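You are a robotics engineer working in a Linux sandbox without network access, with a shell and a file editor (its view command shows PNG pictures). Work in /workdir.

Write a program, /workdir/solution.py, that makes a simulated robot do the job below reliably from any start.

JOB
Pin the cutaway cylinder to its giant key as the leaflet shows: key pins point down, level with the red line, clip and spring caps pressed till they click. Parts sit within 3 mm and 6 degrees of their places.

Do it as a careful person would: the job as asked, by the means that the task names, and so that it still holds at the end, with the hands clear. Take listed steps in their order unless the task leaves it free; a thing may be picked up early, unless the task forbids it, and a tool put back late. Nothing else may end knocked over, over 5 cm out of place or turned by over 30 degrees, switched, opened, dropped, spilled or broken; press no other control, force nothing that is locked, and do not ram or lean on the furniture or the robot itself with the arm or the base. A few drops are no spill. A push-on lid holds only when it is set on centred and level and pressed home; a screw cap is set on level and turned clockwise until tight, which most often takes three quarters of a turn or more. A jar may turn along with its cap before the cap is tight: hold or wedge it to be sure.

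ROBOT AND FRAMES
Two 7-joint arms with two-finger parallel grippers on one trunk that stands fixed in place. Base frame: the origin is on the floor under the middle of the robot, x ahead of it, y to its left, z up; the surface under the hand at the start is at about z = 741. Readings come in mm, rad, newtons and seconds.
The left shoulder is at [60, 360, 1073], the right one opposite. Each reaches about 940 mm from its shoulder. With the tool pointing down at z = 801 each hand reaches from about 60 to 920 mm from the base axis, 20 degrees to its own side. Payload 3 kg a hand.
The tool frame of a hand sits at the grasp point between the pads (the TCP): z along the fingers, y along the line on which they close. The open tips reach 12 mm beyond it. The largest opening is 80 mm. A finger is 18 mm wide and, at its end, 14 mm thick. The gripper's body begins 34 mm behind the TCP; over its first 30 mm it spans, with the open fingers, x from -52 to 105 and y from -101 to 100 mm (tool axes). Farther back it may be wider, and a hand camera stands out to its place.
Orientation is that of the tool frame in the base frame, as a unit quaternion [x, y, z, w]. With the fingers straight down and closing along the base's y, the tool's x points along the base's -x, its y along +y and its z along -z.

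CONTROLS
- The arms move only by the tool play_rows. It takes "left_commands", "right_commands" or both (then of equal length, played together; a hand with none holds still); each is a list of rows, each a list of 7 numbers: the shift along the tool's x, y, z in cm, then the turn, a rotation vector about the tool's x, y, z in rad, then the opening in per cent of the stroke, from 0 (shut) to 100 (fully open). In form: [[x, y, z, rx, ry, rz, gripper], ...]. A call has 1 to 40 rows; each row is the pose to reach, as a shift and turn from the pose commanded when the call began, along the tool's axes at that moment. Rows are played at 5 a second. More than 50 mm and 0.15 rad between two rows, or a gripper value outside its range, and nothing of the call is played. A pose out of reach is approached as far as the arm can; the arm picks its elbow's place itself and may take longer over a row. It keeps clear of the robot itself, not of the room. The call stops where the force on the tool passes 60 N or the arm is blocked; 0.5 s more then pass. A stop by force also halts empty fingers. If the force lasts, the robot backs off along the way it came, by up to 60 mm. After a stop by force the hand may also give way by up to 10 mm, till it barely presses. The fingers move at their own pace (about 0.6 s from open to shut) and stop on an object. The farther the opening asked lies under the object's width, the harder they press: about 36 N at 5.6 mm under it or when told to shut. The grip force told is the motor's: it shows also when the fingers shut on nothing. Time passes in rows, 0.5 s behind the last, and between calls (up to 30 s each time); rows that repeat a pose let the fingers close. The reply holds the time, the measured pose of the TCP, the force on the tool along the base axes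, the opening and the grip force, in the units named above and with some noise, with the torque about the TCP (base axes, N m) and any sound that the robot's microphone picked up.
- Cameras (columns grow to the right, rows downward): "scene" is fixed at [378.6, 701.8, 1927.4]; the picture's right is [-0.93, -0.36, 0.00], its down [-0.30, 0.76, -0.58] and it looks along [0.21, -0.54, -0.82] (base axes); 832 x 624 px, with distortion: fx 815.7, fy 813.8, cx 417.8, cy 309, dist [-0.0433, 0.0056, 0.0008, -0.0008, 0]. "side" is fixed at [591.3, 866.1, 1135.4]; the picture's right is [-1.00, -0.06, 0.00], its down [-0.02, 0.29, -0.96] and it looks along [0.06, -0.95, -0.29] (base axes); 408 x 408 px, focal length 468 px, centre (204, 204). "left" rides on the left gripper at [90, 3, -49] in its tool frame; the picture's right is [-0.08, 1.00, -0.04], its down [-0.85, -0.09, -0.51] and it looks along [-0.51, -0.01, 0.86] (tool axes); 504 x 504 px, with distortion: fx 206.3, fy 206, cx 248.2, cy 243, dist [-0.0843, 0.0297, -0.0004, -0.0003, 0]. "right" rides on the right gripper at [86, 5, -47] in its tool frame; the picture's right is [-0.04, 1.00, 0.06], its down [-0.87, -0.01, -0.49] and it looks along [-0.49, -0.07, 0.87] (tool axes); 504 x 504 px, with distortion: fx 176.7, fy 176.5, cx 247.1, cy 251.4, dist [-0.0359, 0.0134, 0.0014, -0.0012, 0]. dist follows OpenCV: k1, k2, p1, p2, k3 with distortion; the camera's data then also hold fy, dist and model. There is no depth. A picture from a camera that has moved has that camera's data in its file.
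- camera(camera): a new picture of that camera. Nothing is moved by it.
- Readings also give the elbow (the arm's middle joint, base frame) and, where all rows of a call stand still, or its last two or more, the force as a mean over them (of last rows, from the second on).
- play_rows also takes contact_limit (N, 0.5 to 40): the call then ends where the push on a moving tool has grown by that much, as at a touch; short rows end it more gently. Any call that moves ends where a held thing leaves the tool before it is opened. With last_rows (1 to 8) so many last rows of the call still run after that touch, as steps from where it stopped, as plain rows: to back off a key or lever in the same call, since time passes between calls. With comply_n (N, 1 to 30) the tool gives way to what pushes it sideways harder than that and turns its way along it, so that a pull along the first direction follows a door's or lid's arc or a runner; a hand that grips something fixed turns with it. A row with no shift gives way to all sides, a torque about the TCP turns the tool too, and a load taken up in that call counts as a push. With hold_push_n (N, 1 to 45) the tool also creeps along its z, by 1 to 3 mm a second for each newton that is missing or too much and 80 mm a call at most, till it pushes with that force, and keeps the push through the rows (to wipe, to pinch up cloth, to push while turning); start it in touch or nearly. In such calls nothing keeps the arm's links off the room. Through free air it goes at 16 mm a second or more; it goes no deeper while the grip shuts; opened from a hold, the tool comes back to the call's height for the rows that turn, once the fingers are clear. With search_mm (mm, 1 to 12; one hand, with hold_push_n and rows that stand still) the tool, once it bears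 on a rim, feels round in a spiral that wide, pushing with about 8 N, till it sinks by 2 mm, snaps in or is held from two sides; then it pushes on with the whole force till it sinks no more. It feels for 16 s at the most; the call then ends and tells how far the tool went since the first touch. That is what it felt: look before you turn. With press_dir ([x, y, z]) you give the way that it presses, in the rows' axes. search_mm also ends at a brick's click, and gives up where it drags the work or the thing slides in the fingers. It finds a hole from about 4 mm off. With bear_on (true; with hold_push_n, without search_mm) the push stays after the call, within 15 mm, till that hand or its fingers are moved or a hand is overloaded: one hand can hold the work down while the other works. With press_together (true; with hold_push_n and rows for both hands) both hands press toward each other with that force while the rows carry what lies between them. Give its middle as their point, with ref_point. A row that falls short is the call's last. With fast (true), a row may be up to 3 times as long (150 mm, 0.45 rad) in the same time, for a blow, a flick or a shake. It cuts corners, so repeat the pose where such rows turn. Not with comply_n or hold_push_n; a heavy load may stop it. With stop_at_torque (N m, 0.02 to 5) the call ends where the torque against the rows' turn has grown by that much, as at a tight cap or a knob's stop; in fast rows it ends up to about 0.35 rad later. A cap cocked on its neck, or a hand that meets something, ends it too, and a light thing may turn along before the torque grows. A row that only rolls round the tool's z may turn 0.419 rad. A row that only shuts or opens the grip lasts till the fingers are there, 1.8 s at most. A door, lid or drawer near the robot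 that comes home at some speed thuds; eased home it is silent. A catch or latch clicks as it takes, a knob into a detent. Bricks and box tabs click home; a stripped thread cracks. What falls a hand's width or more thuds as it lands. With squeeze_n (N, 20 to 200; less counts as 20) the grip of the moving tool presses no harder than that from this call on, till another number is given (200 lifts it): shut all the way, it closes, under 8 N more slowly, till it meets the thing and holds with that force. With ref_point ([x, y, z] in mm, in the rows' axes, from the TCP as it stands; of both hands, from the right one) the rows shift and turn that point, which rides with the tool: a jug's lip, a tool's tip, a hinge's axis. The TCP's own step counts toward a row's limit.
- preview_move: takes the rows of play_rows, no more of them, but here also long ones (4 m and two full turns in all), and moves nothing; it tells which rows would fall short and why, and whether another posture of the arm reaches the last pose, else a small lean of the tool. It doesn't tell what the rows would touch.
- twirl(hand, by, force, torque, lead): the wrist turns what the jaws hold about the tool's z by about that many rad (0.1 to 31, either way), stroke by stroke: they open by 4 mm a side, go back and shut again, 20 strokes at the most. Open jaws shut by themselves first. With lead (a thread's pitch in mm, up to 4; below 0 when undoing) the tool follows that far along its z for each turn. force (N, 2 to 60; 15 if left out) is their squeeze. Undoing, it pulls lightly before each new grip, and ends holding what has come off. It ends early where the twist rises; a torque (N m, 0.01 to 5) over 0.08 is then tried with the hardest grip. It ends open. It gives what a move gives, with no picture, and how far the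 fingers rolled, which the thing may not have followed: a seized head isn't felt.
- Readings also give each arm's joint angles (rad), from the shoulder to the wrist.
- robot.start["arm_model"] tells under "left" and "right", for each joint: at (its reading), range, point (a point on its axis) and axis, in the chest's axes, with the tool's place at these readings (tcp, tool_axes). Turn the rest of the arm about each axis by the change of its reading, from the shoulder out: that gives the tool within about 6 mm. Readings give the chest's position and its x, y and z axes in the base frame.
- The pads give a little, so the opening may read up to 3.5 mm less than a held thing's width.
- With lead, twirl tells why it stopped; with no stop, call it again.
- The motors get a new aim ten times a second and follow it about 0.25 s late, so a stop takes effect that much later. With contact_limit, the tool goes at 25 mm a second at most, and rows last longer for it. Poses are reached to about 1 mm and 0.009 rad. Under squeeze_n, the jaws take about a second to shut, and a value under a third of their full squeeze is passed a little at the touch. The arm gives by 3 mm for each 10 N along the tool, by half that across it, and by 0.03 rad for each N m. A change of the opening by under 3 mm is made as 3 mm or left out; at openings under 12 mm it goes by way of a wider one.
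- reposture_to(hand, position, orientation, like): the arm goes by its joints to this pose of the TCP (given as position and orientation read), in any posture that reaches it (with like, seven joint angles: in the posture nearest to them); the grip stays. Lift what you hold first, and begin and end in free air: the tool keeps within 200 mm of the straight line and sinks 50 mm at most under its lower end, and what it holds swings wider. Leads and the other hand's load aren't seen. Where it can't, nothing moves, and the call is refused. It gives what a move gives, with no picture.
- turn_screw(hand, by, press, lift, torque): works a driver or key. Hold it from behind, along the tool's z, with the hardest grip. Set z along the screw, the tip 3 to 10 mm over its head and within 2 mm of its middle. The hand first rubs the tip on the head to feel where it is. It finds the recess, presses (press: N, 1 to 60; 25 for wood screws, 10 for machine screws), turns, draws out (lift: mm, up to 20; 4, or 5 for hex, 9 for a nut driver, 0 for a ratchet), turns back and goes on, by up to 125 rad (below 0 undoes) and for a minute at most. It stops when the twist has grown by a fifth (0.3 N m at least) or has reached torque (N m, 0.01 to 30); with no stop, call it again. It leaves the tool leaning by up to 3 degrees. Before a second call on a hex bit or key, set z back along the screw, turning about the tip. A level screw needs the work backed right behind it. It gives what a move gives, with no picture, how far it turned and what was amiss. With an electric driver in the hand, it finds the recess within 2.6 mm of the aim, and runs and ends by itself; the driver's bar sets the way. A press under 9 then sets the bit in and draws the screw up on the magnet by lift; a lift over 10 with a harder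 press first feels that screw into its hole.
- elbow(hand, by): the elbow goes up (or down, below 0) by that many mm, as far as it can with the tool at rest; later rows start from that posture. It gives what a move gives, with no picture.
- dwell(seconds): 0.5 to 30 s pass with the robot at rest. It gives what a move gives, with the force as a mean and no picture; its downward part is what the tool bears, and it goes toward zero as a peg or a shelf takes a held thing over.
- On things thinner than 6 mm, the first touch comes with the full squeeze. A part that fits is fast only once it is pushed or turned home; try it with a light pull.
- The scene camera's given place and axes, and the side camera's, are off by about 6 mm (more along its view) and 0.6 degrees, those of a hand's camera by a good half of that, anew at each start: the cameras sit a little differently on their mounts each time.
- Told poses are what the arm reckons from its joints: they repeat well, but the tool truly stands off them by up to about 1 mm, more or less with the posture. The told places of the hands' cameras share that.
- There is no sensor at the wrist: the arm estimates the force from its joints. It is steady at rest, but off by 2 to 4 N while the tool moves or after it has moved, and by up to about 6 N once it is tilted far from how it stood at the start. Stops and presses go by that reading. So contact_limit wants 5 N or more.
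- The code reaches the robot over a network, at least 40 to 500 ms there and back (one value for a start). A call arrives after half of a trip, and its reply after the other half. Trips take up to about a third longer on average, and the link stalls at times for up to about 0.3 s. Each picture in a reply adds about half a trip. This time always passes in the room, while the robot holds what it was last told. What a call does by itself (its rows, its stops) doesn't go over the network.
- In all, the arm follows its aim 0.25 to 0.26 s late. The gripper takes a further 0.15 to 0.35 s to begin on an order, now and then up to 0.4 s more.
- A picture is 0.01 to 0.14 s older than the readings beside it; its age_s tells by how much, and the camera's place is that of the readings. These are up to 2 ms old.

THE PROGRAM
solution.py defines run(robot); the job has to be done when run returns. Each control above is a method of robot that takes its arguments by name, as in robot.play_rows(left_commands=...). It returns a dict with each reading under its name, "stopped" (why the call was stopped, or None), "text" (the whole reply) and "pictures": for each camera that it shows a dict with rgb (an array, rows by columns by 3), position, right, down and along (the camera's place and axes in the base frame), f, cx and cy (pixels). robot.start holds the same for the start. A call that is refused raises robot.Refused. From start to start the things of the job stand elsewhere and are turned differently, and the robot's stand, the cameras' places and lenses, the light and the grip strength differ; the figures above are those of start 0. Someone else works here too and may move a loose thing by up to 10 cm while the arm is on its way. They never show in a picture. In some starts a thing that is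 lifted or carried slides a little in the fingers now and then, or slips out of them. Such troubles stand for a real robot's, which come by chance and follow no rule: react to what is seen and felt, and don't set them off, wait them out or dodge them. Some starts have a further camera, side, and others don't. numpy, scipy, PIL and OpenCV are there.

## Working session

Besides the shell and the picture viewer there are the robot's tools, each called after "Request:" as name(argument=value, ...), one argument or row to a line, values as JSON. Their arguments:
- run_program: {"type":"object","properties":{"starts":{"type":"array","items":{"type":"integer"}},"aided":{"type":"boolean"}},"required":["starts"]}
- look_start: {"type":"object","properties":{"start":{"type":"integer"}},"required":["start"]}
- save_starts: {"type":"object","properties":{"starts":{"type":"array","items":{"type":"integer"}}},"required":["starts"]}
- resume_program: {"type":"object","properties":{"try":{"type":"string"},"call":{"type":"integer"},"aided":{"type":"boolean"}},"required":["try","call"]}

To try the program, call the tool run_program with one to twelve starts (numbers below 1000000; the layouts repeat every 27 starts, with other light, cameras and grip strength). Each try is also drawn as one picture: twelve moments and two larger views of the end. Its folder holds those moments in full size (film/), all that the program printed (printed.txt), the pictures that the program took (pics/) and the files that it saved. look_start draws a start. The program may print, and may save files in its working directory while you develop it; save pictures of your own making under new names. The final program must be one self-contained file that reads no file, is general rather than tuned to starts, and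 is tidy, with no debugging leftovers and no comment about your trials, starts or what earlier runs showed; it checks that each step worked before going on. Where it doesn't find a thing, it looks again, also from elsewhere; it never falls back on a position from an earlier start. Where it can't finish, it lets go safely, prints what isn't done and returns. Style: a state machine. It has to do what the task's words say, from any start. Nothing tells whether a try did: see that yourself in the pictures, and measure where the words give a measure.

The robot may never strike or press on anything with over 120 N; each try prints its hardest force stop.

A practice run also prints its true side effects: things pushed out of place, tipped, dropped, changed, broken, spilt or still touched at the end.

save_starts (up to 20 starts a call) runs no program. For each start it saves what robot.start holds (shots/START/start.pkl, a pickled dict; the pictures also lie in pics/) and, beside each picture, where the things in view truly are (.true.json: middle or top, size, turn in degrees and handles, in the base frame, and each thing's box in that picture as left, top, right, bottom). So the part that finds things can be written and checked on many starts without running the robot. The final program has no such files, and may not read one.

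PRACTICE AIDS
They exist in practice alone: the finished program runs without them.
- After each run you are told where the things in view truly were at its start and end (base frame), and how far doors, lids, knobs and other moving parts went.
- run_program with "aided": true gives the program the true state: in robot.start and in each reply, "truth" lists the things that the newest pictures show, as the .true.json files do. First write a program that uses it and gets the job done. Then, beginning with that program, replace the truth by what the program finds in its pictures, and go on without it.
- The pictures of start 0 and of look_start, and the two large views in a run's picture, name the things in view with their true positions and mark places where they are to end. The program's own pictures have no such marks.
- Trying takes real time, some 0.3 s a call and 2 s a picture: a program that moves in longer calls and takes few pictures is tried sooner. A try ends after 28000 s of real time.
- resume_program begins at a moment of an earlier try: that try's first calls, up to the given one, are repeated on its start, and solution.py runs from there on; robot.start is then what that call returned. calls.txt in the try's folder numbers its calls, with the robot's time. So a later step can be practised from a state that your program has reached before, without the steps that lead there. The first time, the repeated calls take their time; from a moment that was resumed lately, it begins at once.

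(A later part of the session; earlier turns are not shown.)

```bash
cd /workdir && ls runs | tail -3 && wc -l src/* && python3 dev/rec.py runs/022_* | cut -c1-220 | head -120
```

```text
022_start7
022_start8
022_start9
   47 src/00_head.py
  324 src/10_shapes.py
  287 src/20_vision.py
  169 src/30_arm.py
  134 src/40_bench.py
  536 src/50_parts.py
  114 src/60_job.py
 1611 total
## runs/022_start12
* clip  F:pick SEEK@26 i(108,219,42 z1.0)0.41 F:seek GIVEUP
* purple l g0/19 S:align SEEK@46 i(-30,233,9 z-0.2)0.41!13 i(-17,221,7 z-0.0)0.77 F:plan g-47/-0 LAY_DOWN@52 SEEK@52 i(-143,26,6 z0.0)0.73 g-160/-51 G0.95/0.94 e
* blue l g0/15 S:align SEEK@59 i(-62,330,28 z-0.9)0.17!215 i(-17,115,6 z-0.0)0.72 F:plan g-68/20 LAY_DOWN@68 SEEK@68 i(-168,15,7 z-0.0)0.74 g-159/-50 G0.96/0.92 e
* yellow l g0/23 S:align SEEK@75 i(30,204,22 z0.8)0.63 g0/4 G0.89/0.80 e
* red l g0/7 S:align SEEK@82 i(29,293,25 z-1.0)0.45 i(-57,206,16 z1.0)0.27!86 i(-62,336,18 z0.7)0.29!89 i(-60,204,22 z-1.0)0.20!89 i(-54,200,19 z0.4)0.20!92 i(-76,-274,6 z0.1)0.28!567 i(-76,-275,7 z0.1)0.23!568 i(-64,-31
* driver l g0/11 S:align SEEK@168 i(-60,294,17 z0.6)0.30!90 ODD ODD-reach i(25,288,20 z0.6)0.26!40 i(23,294,18 z0.6)0.29!41 ODD-reach ODD ODD-reach ODD-reach ODD-reach i(-60,293,16 z1.0)0.00!89 ODD i(-63,251,21 z0.9)0.23
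* driver l g-90/15 g-90/19 g-90/23 g-50/31 g-90/27 g-50/27 g-50/23 g-50/19 g-50/15 g-35/31 g-90/31 g35/15 g-35/27 g-60/17 g-50/35 g-90/35 g-60/27 g-60/35 g-35/35 F:locate LAY_DOWN@195
## runs/022_start7
* key  G0.30/0.35 G0.34/0.42 F:insert G0.31/0.39 G0.33/0.35 F:align LAY_DOWN@40 SEEK@40 F:seek GIVEUP
## runs/022_start8
* green l g-0/3 S:align SEEK@48 i(-34,134,40 z-0.3)0.27!33 i(-5,145,6 z-0.0)0.70 F:plan g-207/-15 LAY_DOWN@57 SEEK@57 i(-169,17,7 z-0.0)0.72 g-167/-51 G0.78/0.78 e
* yellow l g-0/3 S:align SEEK@64 i(26,332,25 z0.7)0.15!185 i(-34,147,6 z-0.0)0.77 F:plan g-195/-15 LAY_DOWN@73 SEEK@73 i(-151,25,7 z-0.0)0.83 g-167/-50 G0.89/0.86 e
* driver r g-0/5 G0.85/0.85 e ODD-reach ODD
* driver l g-35/3 S:align SEEK@84 i(-57,273,27 z0.8)0.17!18 i(128,183,6 z-0.1)0.54 F:plan F:gather SEEK@93 i(128,183,5 z0.1)0.52 i(128,183,7 z-0.0)0.56 F:plan F:gather SEEK@102 i(128,183,6 z-0.1)0.53 i(128,183,6 z0.1)0.5
* driver l g35/3 S:align SEEK@173 i(23,160,20 z0.9)0.25!42 i(86,189,12 z1.0)0.49 i(-62,162,22 z0.6)0.25!87 i(-57,249,22 z0.8)0.26!82 i(-60,294,22 z0.6)0.28!91 i(86,189,12 z1.0)0.53 g13/3 G0.76/0.75 e
* driver l g-35/3 S:align SEEK@201 i(3,187,17 z0.3)0.18!42 i(-34,145,6 z-0.0)0.55 F:plan g-49/-0 LAY_DOWN@210 SEEK@210 i(-150,10,6 z0.0)0.52 i(-149,10,7 z0.0)0.53 g-165/-48 G0.68/0.64 e
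* spring r g-0/3 S:align SEEK@223 i(89,-361,21 z-0.1)0.41!123 i(14,-243,9 z0.2)0.61!10 g206/-34 G0.79/0.68 e ODD-reach ODD-reach ODD-reach ODD-reach ODD-reach ODD ODD-reach ODD-reach ODD-reach ODD-reach ODD F:press SEEK@
* spring l g-0/3 S:align SEEK@248 i(-58,337,33 z1.0)0.81!12 g-0/3 G0.51/0.52 e
* spring l g-0/3 S:align SEEK@255 i(27,249,22 z-0.3)0.34!43 i(-13,165,10 z0.1)0.61!11 F:plan g-207/-15 g-27/20 LAY_DOWN@264 ODD-left S:lay_down SEEK@264 i(-38,154,27 z0.2)0.27!50 i(-11,-91,25 z-0.2)0.49!104 i(-11,-88,23 
* spring l g-0/3 S:align F:check SEEK@299 i(-3,-47,143 z0.0)0.39!15 i(-9,-44,152 z0.8)0.39!24 i(-153,-65,10 z0.1)0.68!10 F:plan g-66/-0 LAY_DOWN@311 SEEK@311 i(-141,14,10 z0.1)0.67!10 g-160/-50 G0.66/0.78 e e e e e e e
## runs/022_start9
* yellow r g0/3 S:align SEEK@36 i(83,-314,29 z-1.0)0.16!181 i(-17,-133,6 z-0.1)0.74 F:plan g76/26 ODD LAY_DOWN@45 ODD SEEK@45 i(-148,-19,6 z-0.0)0.82 g163/-49 G0.96/0.95 e
* blue r g0/9 S:align SEEK@52 i(87,-228,25 z0.8)0.22!141 i(83,-87,6 z-0.0)0.70 F:plan F:gather SEEK@61 i(83,-87,6 z-0.0)0.70 F:plan F:gather SEEK@64 i(83,-87,6 z-0.0)0.70 F:plan F:gather SEEK@67 i(83,-87,6 z-0.0)0.70 F:p
* purple r g0/9 S:align SEEK@71 i(65,-156,9 z-0.2)0.33!15 i(54,-141,6 z0.0)0.76 F:plan g131/-15 LAY_DOWN@80 SEEK@80 i(-158,-16,5 z-0.0)0.76 g164/-50 G0.89/0.95 e
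* driver l g35/3 S:align SEEK@99 i(24,135,11 z0.7)0.42 i(25,137,6 z-0.1)0.43 i(25,137,7 z-0.1)0.43 i(-32,331,16 z0.1)0.13!57 i(-68,204,15 z-0.2)0.26!93 i(24,136,11 z0.7)0.42 i(19,-78,63 z1.0)0.33!127 i(-82,-190,6 z-0.1)0
* driver l g0/3 G0.89/0.88 ODD-reach e ODD ODD-reach e ODD e
* spring r g0/3 S:align F:press SEEK@150 i(90,-358,20 z-0.1)0.43!87 i(6,-68,157 z1.0)0.76!11 g0/3 G0.78/0.78 e
* spring r g0/5 S:align F:press SEEK@163 i(82,-271,18 z-0.4)0.32 i(85,-272,31 z1.0)0.00 i(11,-85,25 z-0.5)0.49 i(-11,-87,34 z-0.8)0.51 F:plan F:gather SEEK@175 i(-10,-85,24 z-0.4)0.50 i(-11,-87,34 z-0.8)0.00 i(10,-85,22 
* spring l g0/3 S:align SEEK@203 i(-33,252,16 z0.2)0.52 i(-28,249,9 z0.1)0.68 F:plan g-179/-0 LAY_DOWN@209 SEEK@209 i(-140,20,9 z0.1)0.64 g-167/-49 G0.60/0.71 e
* spring l g0/3 S:align SEEK@216 i(-55,292,16 z-0.1)0.40 i(-9,215,9 z0.1)0.69 F:plan g-201/-0 LAY_DOWN@225 SEEK@225 i(-162,29,9 z0.1)0.65 g-170/-50 G0.64/0.74 e
```

```bash
cd /workdir && cat src/00_head.py src/60_job.py
```

```text
"""Pins the cutaway cylinder to its giant key: clip, key, key pins, driver pins, spring caps.

Things are located by fitting their edges in the pictures of the two hand cameras.
Lengths are in mm. The cylinder's frame lies on the table under its middle bore, with x away
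from the robot, y from the keyway to the clip, and z up.
"""
import itertools
import re
from collections import Counter, namedtuple
from contextlib import suppress
from functools import cache

import cv2
import numpy as np
from scipy.optimize import linear_sum_assignment
from scipy.spatial.transform import Rotation

X, Y, Z = np.eye(3)


def turn(axis, degrees):
    return Rotation.from_rotvec(np.radians(degrees) * np.asarray(axis, float)).as_matrix()


def rotvec(matrix):
    return Rotation.from_matrix(matrix).as_rotvec()


def from_rotvec(vector):
    return Rotation.from_rotvec(vector).as_matrix()


def unit(v):
    return v / np.maximum(np.linalg.norm(v, axis=-1, keepdims=True), 1e-9)


def bearing(v):
    return np.degrees(np.arctan2(v[1], v[0]))


def grid(xs, ys, zs):
    return np.stack(np.meshgrid(xs, ys, zs, indexing="ij"), -1).reshape(-1, 3).astype(float)


def span(half, step):
    n = int(round(half / step))
    return np.arange(-n, n + 1) * float(step)


# ---------------------------------------------------------------- the job

# The racks' places in the kit, where each is looked for first: hand, x, y and height.
RACKS = (("left", -60, 248, 18), ("left", 25, 248, 14.6), ("right", 85, -271.5, 21.8))

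# For each state, the next one: when it has worked, when it has not, and when the part has slipped out.
STATES = {
    "survey": ("choose", "survey", None),
    "choose": ("locate", "stop", None),
    "locate": ("pick", "seek", None),
    "pick": ("align", "seek", "seek"),
    "align": ("insert", "lay_down", "review"),
    "insert": ("press", "align", "review"),
    "press": ("check", "seek", None),
    "check": ("choose", "seek", None),
    "review": ("press", "seek", None),
    "seek": ("plan", "stop", None),
    "plan": ("pick", "gather", None),
    "gather": ("lay_down", "seek", "seek"),
    "lay_down": ("seek", "lay_down", "seek"),
}
MOST_VISITS = 8


class Job:
    def __init__(self, robot):
        self.bench, self.refused = Bench(robot), robot.Refused
        self.part = self.key = None
        self.visits = Counter()

    def survey(self):
        """Finds the cylinder and the racks, and tells the fifteen pins and caps apart."""
        bench, racks = self.bench, []
        for arm in (bench.right, bench.left):
            bench.park(bench.other(arm))
            if not bench.find_housing(arm):
                return False
            for side, *place in RACKS:
                if side == arm.side:
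                    found = bench.find_rack(arm, *place)
                    if found is None:
                        return False
                    racks.append((arm, place[2], *found))
            bench.first_overview[arm] = bench.overview(arm)
        wanted = [*KEY_PINS, *["driver", "cap"] * 5]
        likeness = np.vstack([rack[-1] for rack in racks])[:, [list(LENGTH).index(kind) for kind in wanted]]
        kinds = np.array(wanted)[linear_sum_assignment(-likeness)[1]].reshape(-1, 5).tolist()
        pins = []
        for (arm, height, rack, views, _), row in zip(racks, kinds):
            filled = Body(Shape(1.5), rack.p, rack.R, rack.scale)
            tops = [np.array([0, (i - 2) * RACK_PITCH, RACK_FLOOR - height + LENGTH[k]]) for i, k in enumerate(row)]
            for kind, top in zip(row, tops):
                filled.shape.pin(kind, top)
            fit(views, {filled: (2, 2, 0.3, 0, 0, 0.5)}, [rack])
            rack.p, rack.R = filled.p, filled.R
            note("rack", (row, filled.support, bench.housing[arm].local(rack.p), rack.yaw - bench.housing[arm].yaw))
            bench.fixtures.append(rack)
            for kind, top in zip(row, tops):
                body = Body(pin_shape(kind), rack.at(*top), rack.R, rack.scale)
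                pins.append((Cap if kind == "cap" else Pin)(bench, kind, arm, body, rack))
        self.key = Key(bench)
        bench.parts = [Clip(bench), self.key, *sorted(pins, key=lambda pin: {"driver": 1, "cap": 2}.get(pin.kind, 0))]
        return True

    def choose(self):
        """Takes the next part in the leaflet's order; False once all are in."""
        if self.part:
            self.part.done = True
        self.visits.clear()
        self.part = part = next((part for part in self.bench.parts if not part.done), None)
        if isinstance(part, Pin):
            if part.kind in KEY_PINS:
                part.bore = BORES[self.key.cuts.index(part.kind)]
            else:
                taken = [other.bore for other in self.bench.parts if other.kind == part.kind]
                part.bore = max((y for y in BORES if y not in taken), key=lambda y: y * part.arm.sign)
        return part is not None

    def step(self, state):
        """Carries out a state and gives the next one."""
        worked, failed, slipped = STATES[state]
        if state == "seek" and self.part.arm.holding:
            return "lay_down"
        action = getattr(self if state in ("survey", "choose") else self.part, state)
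        try:
            return worked if note_state(self, state, action) else failed
        except (Blocked, self.refused):
            return failed
        except Slipped:
            return slipped

    def run(self):
        state = "survey"
        while state != "stop" and self.visits[state] < MOST_VISITS:
            self.visits[state] += 1
            state = self.step(state)
        self.finish()

    def finish(self):
        """Lets go of what is still held, takes the hands clear, and reports."""
        if self.part and self.part.arm.holding:
            self.step("lay_down")
        for arm in sorted(self.bench.arms.values(), key=lambda arm: arm.p[0]):
            with suppress(Blocked, Slipped, self.refused):
                self.bench.park(arm)
        missing = [part.name for part in self.bench.parts if not part.done]
        if not self.bench.parts:
            print("Nothing is done: the cylinder and its racks were not found.")
        elif missing:
            print("Not done: " + ", ".join(missing) + ".")
        else:
            print("All done.")
```

```bash
cd /workdir && cat src/30_arm.py src/40_bench.py
```

```text
# ---------------------------------------------------------------- arms

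HAND_LENGTH, WRIST_OFFSET, EASY_REACH, FULL_REACH = 207.0, 88.0, 706.0, 715.0
ARM_BALL = 65 * unit(grid(*[span(4, 1)] * 2, [-4, -2, 0]))
FAR_CORNER = np.array([-FINGER_HALF, 0, FINGER_TIP])
ROWS_A_CALL = 24


class Blocked(Exception):
    """The hand has met something where the way was thought free, and has backed off."""


class Slipped(Exception):
    """The held part has left the fingers."""


def attitude(yaw, lean):
    """Tool axes with the fingers down, leant forward by lean, then turned about the vertical."""
    return turn(Z, yaw) @ turn(Y, -lean) @ np.diag([-1.0, 1.0, -1.0])


def low_corner(R):
    """From the TCP to the lowest edge of the fingertips."""
    return R @ [FINGER_HALF if R[2, 0] <= 0 else -FINGER_HALF, 0, FINGER_TIP]


def on_pad(points):
    """How far inside the pads' outline the points (in the tool frame) lie."""
    return np.minimum(FINGER_HALF - abs(points[:, 0]), FINGER_TIP - points[:, 2])


class Arm:
    def __init__(self, robot, side, readings):
        self.robot, self.side, self.readings = robot, side, readings
        self.sign = 1 if side == "left" else -1
        self.shoulder = np.add(robot.start["chest position"], robot.start["arm_model"][side]["point"][0])
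        self.aim, self.aim_R = self.p, self.R
        self.attitude = self.R
        self.opening = min(self.width, 80.0)
        self.holding = self.clicked = False
        self.mount = np.zeros(6)

    def reading(self, name):
        return np.array(self.readings[f"{self.side}_{name}"], float)

    @property
    def p(self):
        return self.reading("position")

    @property
    def R(self):
        return Rotation.from_quat(self.reading("orientation")).as_matrix()

    @property
    def force(self):
        return self.reading("ft_force")

    @property
    def width(self):
        return float(self.reading("grip_width"))

    def heading(self, R):
        """The hand's turn about the vertical, counted within the range of the last joint."""
        return self.sign * ((self.sign * (bearing(R[:, 1]) - 90) + 240) % 360 - 240)

    def wrist(self, p, R):
        flange = (p - self.shoulder) @ R - HAND_LENGTH * Z
        return self.shoulder + R @ (flange - WRIST_OFFSET * unit(flange * [1, 1, 0]))

    def stretch(self, p, R):
        return np.linalg.norm(self.wrist(p, R) - self.shoulder)

    def can_reach(self, p, R, reach=EASY_REACH):
        twist = self.sign * (self.heading(R) - bearing(p - self.shoulder))
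        return self.stretch(p, R) < reach and -195 < twist < 105

    def bulk(self, p, R, opening):
        """Points on the hand and the forearm at this pose."""
        wrist = self.wrist(p, R)
        forearm = [wrist + share * (self.shoulder - wrist) + ARM_BALL for share in (0, 0.1, 0.2)]
        return np.vstack([p + hand_bulk(round(opening)) @ R.T, *forearm])

    def within_reach(self, p, R):
        """The place drawn level towards the shoulder, as far as needed to reach it."""
        inward = unit((self.shoulder - p) * [1, 1, 0])
        return next((q for q in p + np.outer(np.arange(0, 400, 4), inward) if self.stretch(q, R) < EASY_REACH), p)

    def path(self, way, step):
        """Poses through the way's places or (place, axes) pairs, at most step mm apart."""
        poses, p0, R0, R = [], self.aim, self.aim_R, self.attitude
        for goal in way:
            p, R = goal if isinstance(goal, tuple) else (goal, R)
            twist = self.heading(R) - self.heading(R0)
            swing = rotvec(R0.T @ turn(Z, -twist) @ R)
            n = int(max(np.linalg.norm(p - p0) / step, np.linalg.norm([*swing, np.radians(twist)]) / 0.115)) + 1
            for t in np.arange(1, n + 1) / n:
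                place, axes = p0 + (p - p0) * t, turn(Z, twist * t) @ R0 @ from_rotvec(swing * t)
                poses.append((self.within_reach(place, axes) if t < 1 and abs(twist) > 20 else place, axes))
            p0, R0 = p, R
        return poses

    def rows(self, poses):
        rows, last = [], np.zeros(3)
        for p, R in poses:
            twist = rotvec(self.aim_R.T @ R)
            last = twist if np.linalg.norm(twist - last) < np.pi else twist - 2 * np.pi * unit(twist)
            rows.append(np.r_[(p - self.aim) @ self.aim_R / 10, last, self.opening / 0.8].tolist())
        return {f"{self.side}_commands": rows}

    def can_follow(self, *way):
        poses = self.path(way, 45)
        return "short" not in note_text(self.robot.preview_move(**self.rows(poses[::-(len(poses) // 40 + 1)][::-1])))["text"]

    def play(self, poses, touching=False, **options):
        """Plays poses as rows and keeps track of the commanded pose, which the rows count from."""
        start = self.aim, self.aim_R
        for first in range(0, len(poses), ROWS_A_CALL):
            part = poses[first:first + ROWS_A_CALL]
            reply = self.robot.play_rows(**self.rows(part), **options)
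            self.readings.update(reply)
            self.clicked |= bool(re.search(r"heard:.*(snap|click)", reply["text"]))
            if not reply["stopped"]:
                self.aim, self.aim_R = part[-1]
                continue
            if "on the row's line" in reply["text"]:
                line = [(a + (b - a) * t, R) for (a, _), (b, R) in itertools.pairwise([(self.aim, None), *part])
                        for t in np.linspace(0, 1, 40)]
                self.aim, self.aim_R = min(line, key=lambda pose: np.linalg.norm(pose[0] - self.p))
            else:
                self.aim, self.aim_R = self.p, self.R
            break
        if self.holding and self.width < 2:
            self.holding = False
            raise Slipped
        if touching or options:
            return
        lag, twist = self.p - self.aim, rotvec(self.aim_R.T @ self.R)
        astray = np.linalg.norm(lag) > 3 or np.linalg.norm(twist) > 0.03
        if "passed its limit" in reply["text"] or (astray and np.linalg.norm(self.force) > 15):
            self.play([(self.p + 10 * unit(start[0] - self.p), self.aim_R)] * 2, touching=True)
            raise Blocked
        trust = 1.0 if astray else 0.4
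        self.aim, self.aim_R = self.aim + trust * lag, self.aim_R @ from_rotvec(trust * twist)

    def move(self, *way, step=35.0, rest=1, **options):
        """Moves along the way; tells whether the hand got to its end."""
        poses = self.path(way, step)
        goal, self.attitude = poses[-1]
        self.play(poses + poses[-1:] * rest, **options)
        return np.linalg.norm(self.p - goal) < 2.5

    def settle(self, p, tolerance=0.35, axes=(X, Y)):
        """Aims anew until the measured place is the wanted one along the axes."""
        for _ in range(3):
            if not tolerance < abs(np.array(axes) @ (p - self.p)).max() < 2.5:
                break
            self.move(p)

    def set_opening(self, opening):
        self.opening, self.holding = min(opening, 80), False
        self.play([(self.aim, self.aim_R)] * 4, touching=True)

    def grip(self, least, most):
        """Shuts the fingers; tells whether they hold something of a thickness in that range."""
        self.set_opening(0)
        self.holding = max(least - 4.5, 2) < self.width < most + 1.5
        return self.holding


# ---------------------------------------------------------------- the bench

class Bench:
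    """The two arms, the cylinder as each of them sees it, and what stands around it."""

    def __init__(self, robot):
        self.robot = robot
        readings = dict(robot.start)
        self.left, self.right = Arm(robot, "left", readings), Arm(robot, "right", readings)
        self.arms = {"left": self.left, "right": self.right}
        self.housing, self.first_overview = {}, {}
        self.fixtures, self.parts = [], []

    def other(self, arm):
        return self.right if arm is self.left else self.left

    def look(self, arm):
        picture = self.robot.camera(camera=arm.side)["pictures"][arm.side]
        return View(picture, arm.mount, {a.side: (a.p, a.R, a.width) for a in self.arms.values()})

    def look_from(self, arm, place, yaw, lean):
        """Takes a picture with the open hand at a pose given in the cylinder's frame."""
        H = self.housing[arm]
        R = attitude(H.yaw + yaw, lean)
        arm.opening = 80
        arm.move((arm.within_reach(H.p + H.R @ place, R), R))
        return self.look(arm)

    def way(self, arm, p, R, load=None):
        """Up, across just above the cylinder, and down to the pose."""
        points = hand_bulk(80) if load is None else np.vstack([hand_bulk(80), load.placed(load.shape.skin(4))])
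        hang = -min((points @ axes[2]).min() for axes in (arm.aim_R, R))
        height = max(self.housing[arm].at(z=TOP + CAP_HEAD + 10)[2] + hang, p[2])
        if np.linalg.norm((p - arm.aim)[:2]) < 6 and np.linalg.norm(rotvec(R.T @ arm.aim_R)) < 0.06:
            height = max(arm.aim[2], p[2])
        return np.r_[arm.aim[:2], max(height, arm.aim[2])], (np.r_[p[:2], height], R), p

    def travel(self, arm, p, R, load=None):
        up, across, down = self.way(arm, p, R, load)
        arm.move(up, across, step=28)
        if not arm.move(down, step=5, contact_limit=14):
            arm.move(across, step=10)
            raise Blocked

    def rise(self, arm):
        """Draws the hand back along its fingers till it is above everything."""
        fingers = arm.aim_R[:, 2]
        arm.move(arm.aim + fingers * max(960 - arm.aim[2], 0) / fingers[2])

    def park(self, arm):
        place = np.array([560.0, arm.sign * 360, 990])
        if np.linalg.norm(arm.p - place) > 10:
            self.rise(arm)
            arm.move((place, attitude(0, 15)), step=40)

    def find_housing(self, arm):
        for place, yaw in (((640, 20, 990), 0), ((600, 120, 1020), -20), ((600, -80, 1020), 20)):
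            arm.move((np.multiply(place, (1, arm.sign, 1)), attitude(arm.sign * yaw, 10)))
            self.housing[arm] = H = Body(housing_shape(), [750, 0, 741])
            shifts, turns = grid(span(120, 3), span(180, 3), span(12, 12)), [turn(Z, a) for a in span(16, 4)]
            if note("housing", search([self.look(arm)], H, shifts, turns, most=100)) > 0.4 and self.calibrate(arm):
                return True
        return False

    def calibrate(self, arm):
        """Fits the cylinder and the camera's mount together, to five views and the finger pads."""
        k, H = arm.sign, self.housing[arm]
        views = [self.look_from(arm, (x, k * y, z), -k * yaw, lean) for x, y, z, yaw, lean in (
            (-25, 20, 185, -20, 12), (-65, 0, 135, 0, 35), (-20, -25, 180, 15, 12),
            (-5, 70, 180, 50, 8), (-10, 135, 135, 75, 25))]
        mean = View({**views[-1].picture, "rgb": np.mean([v.picture["rgb"] for v in views], 0)}, arm.mount, {})
        pads = Body(hand_shape(arm.width), arm.p, arm.R)
        arm.mount[:] = 0
        search([mean], pads, grid(span(10, 1), span(10, 1), span(10, 1)))
        arm.mount[:3], pads.p = (arm.p - pads.p) @ mean.axes, arm.p
        search(views, H, grid(span(16, 2), span(10, 2), span(16, 2)), [turn(Z, a) for a in span(4.5, 1.5)],
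               blur=2.0, most=120)
        fit([*views, mean], {H: (10, 10, 10, 0, 0, 3, 0.04), pads: (0,) * 6}, reaches=(6, 4, 3, 2, 1.5, 1.5),
            calibrate=True, only={mean: [pads], **{v: [H] for v in views}})
        note("calib", (H.p, H.yaw, H.scale, H.support, pads.support, arm.mount[:3]))
        return H.support > 0.55 and pads.support > 0.5 and abs(H.scale - 1) < 0.1

    def find_rack(self, arm, x, y, height):
        """Looks for a rack round that place; gives it, the views, and how like each kind its five parts are."""
        H = self.housing[arm]
        for back, up, side, wide in ((18, 100, 35, 10), (-10, 125, 55, 40), (-20, 150, 25, 110)):
            views = [self.look_from(arm, (x + back, y + k * side, up), -k * 12, 12 if x < 50 else 18)
                     for k in (arm.sign, -arm.sign)]
            rack = Body(rack_shape(height), H.p + H.R @ [x, y, height * H.scale], H.R, H.scale)
            search(views, rack, grid(span(wide, 1), span(wide, 1), [0]), [turn(Z, a) for a in span(wide / 10, 1)])
            shifts, bodies = grid(span(4, 0.5), span(6, 0.5), [0]), {}
            for slot, kind in itertools.product(range(5), LENGTH):
                top = rack.at(0, (slot - 2) * RACK_PITCH, RACK_FLOOR - height + LENGTH[kind])
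                bodies[slot, kind] = Body(pin_shape(kind), top, rack.R, rack.scale)
            scores = np.array([matches(views, b, shifts, [rack]) for b in bodies.values()])
            shift = shifts[scores.reshape(5, len(LENGTH), -1).max(1).sum(0).argmax()]
            face = grid(span(3, 1.5), span(3, 1.5), [0, -2]) + rack.R @ shift
            likeness = (scores[:, abs(shifts - shift).max(1) < 1.6].max(1)
                        - [2 * off_colour(views, b.p + face, kind) for (_, kind), b in bodies.items()]).reshape(5, -1)
            if np.median(note("rack", likeness.max(1))) > 0.33:
                rack.p = rack.p + rack.R @ shift
                return rack, views, likeness
        return None

    def overview(self, arm):
        self.park(self.other(arm))
        self.rise(arm)
        return [self.look_from(arm, (x, arm.sign * y, 230), arm.sign * yaw, 0)
                for x, y, yaw in ((70, 210, -90), (-60, 40, 0), (-60, 270, 0))]

    def changes(self, arm, part):
        """Places where something coloured like the part has turned up, each with how clearly it has."""
        relief = part.relief(arm, leaflet=400)
        points = relief.frame.placed(grid(np.arange(-225, 260, 3), span(560, 3), [0]))
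        points += np.outer(7 - relief.room(points), Z)
        explained = [part.first, *(b for q in self.parts if q.done for b in (q.first, q.body))]
        explained = np.vstack([body.placed(body.shape.skin(2)) for body in explained])
        total, count = np.zeros((2, len(points)))
        for view, earlier in zip(self.overview(arm), self.first_overview[arm]):
            open_to_doubt = np.ones(view.valid.shape, np.float32)
            open_to_doubt[view.pixel(*view.project(explained).T)] = 0
            signs = (0.1 + view.change(earlier)) * (0.15 + view.likeness(part.kind))
            signs = cv2.GaussianBlur(signs * cv2.erode(open_to_doubt, None, iterations=2), (0, 0), 3)
            seen = view.sees(points, relief.bodies)
            total += seen * np.sqrt(view.read(signs, points))
            count += seen
        scores = total / (count + 0.7)
        for _ in range(4):
            best = scores.argmax()
            if scores[best] > 0.3:
                yield points[best], scores[best]
            scores[np.linalg.norm(points - points[best], axis=1) < 25] = 0
```

```bash
cd /workdir && sed -n 1,290p src/50_parts.py
```

```text
# ---------------------------------------------------------------- the parts

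# body is the part with its axes turned as the fingers will hold it.
Grip = namedtuple("Grip", "p R opening widths body merit", defaults=[0.0])
Find = namedtuple("Find", "score arm body")


class Part:
    """A part of the kit. Its methods named in STATES are the steps of its fitting; each tells whether it worked."""

    def __init__(self, bench, kind, name, arm, body):
        self.bench, self.kind, self.name, self.arm, self.body = bench, kind, name, arm, body
        self.first = body.moved()
        self.grip = self.held = None
        self.misses, self.found_at, self.done = [], [], False

    @property
    def H(self):
        return self.bench.housing[self.arm]

    @property
    def watcher(self):
        return self.bench.other(self.arm)

    def relief(self, arm, leaflet):
        """What stands round the part; the leaflet is behind the racks, and no nearer than x = leaflet."""
        others = [part.body for part in self.bench.parts if part is not self]
        return Relief(self.bench.housing[arm], [*self.bench.fixtures, *others], max(leaflet, 138))

    def seek(self):
        """Looks closely where the part last was, then wherever the table's pictures have changed."""
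        finds, changes = [], [self.bench.changes(arm, self) for arm in (self.arm, self.watcher)]
        for place, clearness in itertools.chain([(self.body.middle, 0.5)], *changes):
            find = self.inspect(place)
            if find.score > 0.33 and np.linalg.norm((find.body.middle - place)[:2]) > 20:
                find = self.inspect(find.body.middle)
            tried = sum(np.linalg.norm(earlier - find.body.middle) < 4 for earlier in self.found_at)
            finds.append(find._replace(score=find.score + 0.2 * (clearness - 0.5) - 0.04 * tried))
            if finds[-1].score > 0.54:
                break
        best = max(finds, key=lambda find: find.score)
        _, self.arm, self.body = best
        self.found_at.append(self.body.middle)
        return best.score > 0.42

    def inspect(self, place):
        """Looks at the place from three sides with the nearer hand, and fits the part there."""
        bench = self.bench
        x, y, _ = self.H.local(place)
        arm = self.arm if y * self.arm.sign > -70 else self.watcher
        bench.park(bench.other(arm))
        relief, poses, views = self.relief(arm, x + 15), [], []
        outward = np.cross(unit((place - arm.shoulder) * [1, 1, 0]), Z)
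        for heading in range(-150, 61, 30):
            for lean in range(0, 31, 6):
                R = turn(outward, lean) @ attitude(arm.sign * heading, 0)
                p = place + R @ [-25, 0, -50]
                p = p + Z * max(0, 15 - relief.room(arm.bulk(p, R, 80)).min())
                if arm.can_reach(p, R):
                    sight = np.linspace(place + 4 * Z, p + R @ [88, 4, -48], 40)[3:]
                    poses.append((relief.room(sight).min() > 0, p, R))
                    break
        poses = [pose for pose in poses if pose[0]] or poses
        for i in sorted({0, len(poses) // 2, len(poses) - 1} if poses else ()):
            with suppress(Blocked):
                arm.opening = 80
                bench.travel(arm, *poses[i][1:])
                views.append(bench.look(arm))
        body = self.body.moved()
        score = recognise(views, body, self.kind, place, relief) if len(views) > 1 else 0.0
        note("inspect", (self.H.local(place), len(views), score, self.H.local(body.middle), body.R[:, 2] @ self.H.R))
        return Find(score, arm, body)

    def choose_grip(self, grips):
        """Takes the best grip that the arm can get to, shunning those that have failed."""
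        def merit(grip):
            return grip.merit - 3 * sum(np.linalg.norm(rotvec(grip.R.T @ miss.R)) < 0.3
                                        and np.linalg.norm(grip.p - miss.p) < 15 for miss in self.misses)

        grips = sorted(grips, key=merit, reverse=True)
        while grips:
            self.grip = grip = grips[0]
            note("grip", (len(grips), self.H.local(grip.p), self.arm.heading(grip.R) - self.H.yaw, np.degrees(np.arcsin(-grip.R[2, 0])), grip.opening, grip.merit))
            if self.arm.can_follow(*self.bench.way(self.arm, grip.p, grip.R)):
                return True
            grips = [other for other in grips if np.linalg.norm(rotvec(other.R.T @ grip.R)) > 0.04]
        return False

    def plan(self):
        """Chooses a grip from which the part can go straight to its place."""
        arm, grips = self.arm, []
        relief = self.relief(arm, self.H.local(self.body.p)[0] + 15)
        for body, p, R, lean, least_contact in self.holds():
            if R[2, 2] > -0.63 or not arm.can_reach(p, R):
                continue
            for spare, margin in ((11, 4), (6, 0)):
                opening = self.thickness + spare
                raised = p + Z * max(0, 0.3 - relief.room(arm.bulk(p, R, opening + margin)).min())
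                line = (body.placed(np.outer(np.arange(*self.grip_length, 0.25), Z)) - raised) @ R
                contact = 0.25 * np.sum(on_pad(line) > 0)
                if contact >= least_contact:
                    merit = min(contact, 10) + margin / 2 - 0.12 * lean - 0.01 * abs(arm.heading(R) - self.H.yaw)
                    grips.append(Grip(raised, R, opening, (self.thickness,) * 2, body, merit))
        return self.choose_grip(grips)

    def gather(self):
        """Takes hold of the part in whatever way there is room for, to lay it down in the open."""
        arm, body, grips = self.arm, self.body, []
        middle, axis = body.middle, body.R[:, 2]
        relief, skin = self.relief(arm, self.H.local(middle)[0] + 15), body.placed(body.shape.skin(1)) - middle
        for heading, ahead in itertools.product(bearing(axis) + np.arange(0, 360, 15), span(16, 4)):
            forward, side, _ = turn(Z, heading).T
            band = skin[abs(skin @ forward - ahead) < FINGER_HALF + 2]
            low, high = (band @ side).min(), (band @ side).max()
            flanks = [band[abs(band @ side - end) < 1] for end in (low, high)]
            flanks = [middle + flank * [1, 1, 0] + flank.mean(0) * Z for flank in flanks]
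            skew = np.interp(abs(axis @ side), (0, 0.5, 0.7, 0.97, 1), (0, 1.2, 3, 3, 1.2))
            tip = middle + ahead * forward + (low + high) / 2 * side - 8 * Z
            for lean, spare in itertools.product((-52, -44, -36, -28, -15, 0, 12, 20, 26, 31), (14, 8)):
                R, opening = attitude(heading, lean), min(high - low + spare, 80)
                p = tip - R @ [FINGER_HALF * lean / 45, 0, FINGER_TIP]
                if not arm.can_reach(p, R, FULL_REACH):
                    continue
                p = p + Z * max(0, 0.3 - relief.room(arm.bulk(p, R, opening)).min())
                depth = min(on_pad((flank - p) @ R).max() for flank in flanks)
                if depth > 1.2:
                    merit = min(depth, 5) - skew - 0.02 * abs(lean) - 0.2 * abs(ahead) + spare / 6
                    grips.append(Grip(p, R, opening, (2 * PIN_R, opening - 4), body, merit))
        return self.choose_grip(grips) and self.pick()

    def close_on(self):
        """Comes down on the part and grips it; backs off open if the fingers don't find it."""
        arm, (p, R, opening, widths, self.body, _) = self.arm, self.grip
        self.misses.append(self.grip)
        arm.opening = opening
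        self.bench.travel(arm, p + 25 * Z, R)
        arm.settle(p + 25 * Z, 0.8)
        if arm.move(p, step=4, contact_limit=12):
            arm.settle(p, 0.5, [Z])
            if arm.grip(*np.multiply(widths, self.body.scale)):
                self.held = Body(self.body.shape, (self.body.p - arm.p) @ R * [1, 0, 1], R.T @ self.body.R,
                                 self.body.scale, arm.side)
                self.misses.pop()
                return True
            arm.set_opening(opening)
        arm.move(p + 45 * Z, step=10)
        return False

    def pick(self):
        if not self.close_on():
            return False
        self.arm.move(self.grip.p + 36 * Z, step=7, rest=0)
        return True

    def lay_down(self):
        """Lays the part on the free table before the cylinder, turned so that its top can be gripped."""
        arm, H = self.arm, self.H
        axis = arm.aim_R @ self.held.R[:, 2]
        heading = arm.heading(turn(Z, -arm.sign * 165 - bearing(axis)) @ arm.aim_R)
        lean = np.degrees(np.arcsin(-arm.aim_R[2, 0]))
        if axis[2] < -0.75:
            lean = -45 if lean > -15 else 20
        R = attitude(arm.sign * np.clip(arm.sign * heading, -200, 60), lean)
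        p = H.at(-150, arm.sign * 20) - low_corner(R)
        self.bench.park(self.watcher)
        self.bench.travel(arm, p + 60 * Z, R, self.held)
        arm.move(p, step=4, contact_limit=7)
        self.body = self.body.moved(arm.p + R @ self.held.p, R @ self.held.R)
        arm.set_opening(arm.width + 6)
        arm.set_opening(arm.width + 10)
        arm.move(arm.aim + 45 * Z, step=8)
        return True

    def gauge(self, place, yaw, lean):
        """Measures with both cameras how the part sits in the fingers, where it may have slid.

        Gives the cylinder as these pictures show it, or None if they don't show the part.
        """
        placed = [part.body for part in self.bench.parts if part is not self]
        across = np.round(abs(self.held.R[1]))
        for aside in ((0, 0, 0), (-15, -20 * self.arm.sign, 15)):
            views = [self.bench.look_from(self.watcher, np.add(place, aside), yaw, lean), self.bench.look(self.arm)]
            views[0].slack = 1.5
            slid, fits = self.held.moved(), []
            search(views, slid, grid(*(span(9 - 9 * a, 1) for a in across)),
                   [turn(across, a) for a in span(15, 1.5)], [self.H])
            for held, shift, angle in ((self.held.moved(), 0.3, 0.3), (slid, 1.4, 2)):
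                fits.append((held, self.H.moved()))
                freedom = (*(0.1 + shift * (1 - across)), *(0.05 + angle * across))
                fit(views, {held: freedom, fits[-1][1]: (0.4, 0.4, 0.4, 0, 0, 0.1)}, placed)
            held, H = fits[int(slid.support > fits[0][0].support + 0.1)]
            note("gauge", (fits[0][0].support, slid.support, self.H.local(H.p), self.held.local(held.p), np.degrees(rotvec(self.held.R.T @ held.R))))
            if held.support > 0.33:
                self.held = held
                return H
        return None

    def review(self):
        """Tells whether the part left the fingers right over its place, so that it may be in."""
        return np.linalg.norm((self.arm.p + self.arm.R @ self.held.p - self.seat())[:2]) < 6

    def push_home(self, top, R):
        """Presses with the shut fingertips till the part clicks; top is where its top belongs."""
        arm, home = self.arm, top - low_corner(R)
        arm.opening = 0
        for _ in range(2):
            arm.move((np.r_[home[:2], arm.aim[2]], R), home + 14 * Z, step=15, rest=2)
            arm.move(home + 5 * Z, step=3, contact_limit=10)
            for _ in range(6):
                arm.move(arm.aim - 7 * Z + arm.force * [0.15, 0.15, 0], step=1, rest=2, touching=True)
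                if (arm.clicked and arm.force[2] > 12) or arm.force[2] > 46 or arm.p[2] < home[2] - 4:
                    break
            proud = note("proud", (arm.p[2] - home[2], arm.force))[0]
            arm.move(home + 25 * Z, step=10)
            if arm.clicked and abs(proud) < 2.8:
                return True
        return False

    def press(self):
        return True


class Clip(Part):
    HOME = (111, 220, 30.6)
    thickness, grip_length = 2 * CLIP_TAB, (CLIP_TOP - 14, CLIP_TOP)

    def __init__(self, bench):
        H = bench.housing[bench.left]
        super().__init__(bench, "clip", "clip", bench.left, Body(clip_shape(), H.p + H.R @ self.HOME, H.R, H.scale))
        self.holder = Body(holder_shape(), self.body.p, H.R, H.scale)
        bench.fixtures.append(self.holder)

    @property
    def by_faces(self):
        return abs(self.held.R[1, 1]) > 0.7

    def seat(self):
        return self.H.at(0, GROOVE_Y, AXIS)

    def locate(self):
        self.bench.park(self.watcher)
        clip, poses = self.body, (((80, 190, 125), 10, 20), ((80, 255, 115), -50, 30))
        views = [self.bench.look_from(self.arm, *pose) for pose in poses]
        score = search(views, clip, grid(span(10, 1), span(10, 1), span(4, 1)), others=[self.holder])
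        fit(views, {clip: (3, 3, 3, 0.3, 2, 0.3)}, [self.holder])
        note("clip", (score, clip.support, self.H.local(clip.p)))
        if score < 0.35 or clip.support < 0.4:
            return False
        self.holder.p = self.first.p = clip.p
        R = attitude(clip.yaw, 30)
        self.grip = Grip(clip.at(-8.2, 0, 22.0) - R @ FAR_CORNER, R, 24, (5.2, 5.2), clip)
        return True

    def holds(self):
        """Grips across the tab's edges, with the fingers no farther through than its face."""
        for half_turn, lean in itertools.product((0, 180), range(21, 48, 2)):
            body = self.body.moved(R=self.body.R @ turn(Z, half_turn))
            R = body.R @ attitude(-90, lean)
            if self.arm is self.bench.left and abs(R[2, 1]) < 0.2:
                yield body, body.at(0, -3.4, CLIP_TOP - 7) - R @ FAR_CORNER, R, lean, 1.0

    def pose(self, y, height, yaw=0):
        R = turn(Z, yaw) @ self.H.R @ self.held.R.T
        return self.H.at(0, y, AXIS + height) - R @ self.held.p, R

    def align(self):
        self.bench.travel(self.arm, *self.pose(GROOVE_Y, 112, -60 if self.by_faces else 30), self.held)
        seen = self.gauge((-120, GROOVE_Y - 65, 135), 30, 33)
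        self.bench.park(self.watcher)
        return seen is not None

    def insert(self):
        arm = self.arm
        arm.clicked = False
        p, R = self.pose(GROOVE_Y, 0)
        if self.by_faces:
            # The inner finger has to pass in front of the cylinder's cut face.
            overlap = self.H.local(p + R @ FAR_CORNER)[0] - CUT_X + 1.5
            self.held.p = self.held.p + max(0, overlap) * self.held.R @ X
        arm.move(self.pose(GROOVE_Y + 5, 112), self.pose(GROOVE_Y + 4, 70), step=15)
        for aside in (0.2, 0.9, -0.5, 1.6, -1.2, 2.3, -1.9):
            if not arm.move(self.pose(GROOVE_Y + 3, 50), self.pose(GROOVE_Y + aside, 46), step=5, contact_limit=10):
                continue
            arm.settle(self.pose(GROOVE_Y + aside, 46)[0], axes=[Y])
            arm.move(self.pose(GROOVE_Y + aside, 22), step=3, contact_limit=6)
            if note("clip height", arm.p[2] - p[2]) < 32:
                arm.set_opening(arm.width + 12)
                arm.move(arm.aim - 40 * arm.R @ Z)
```

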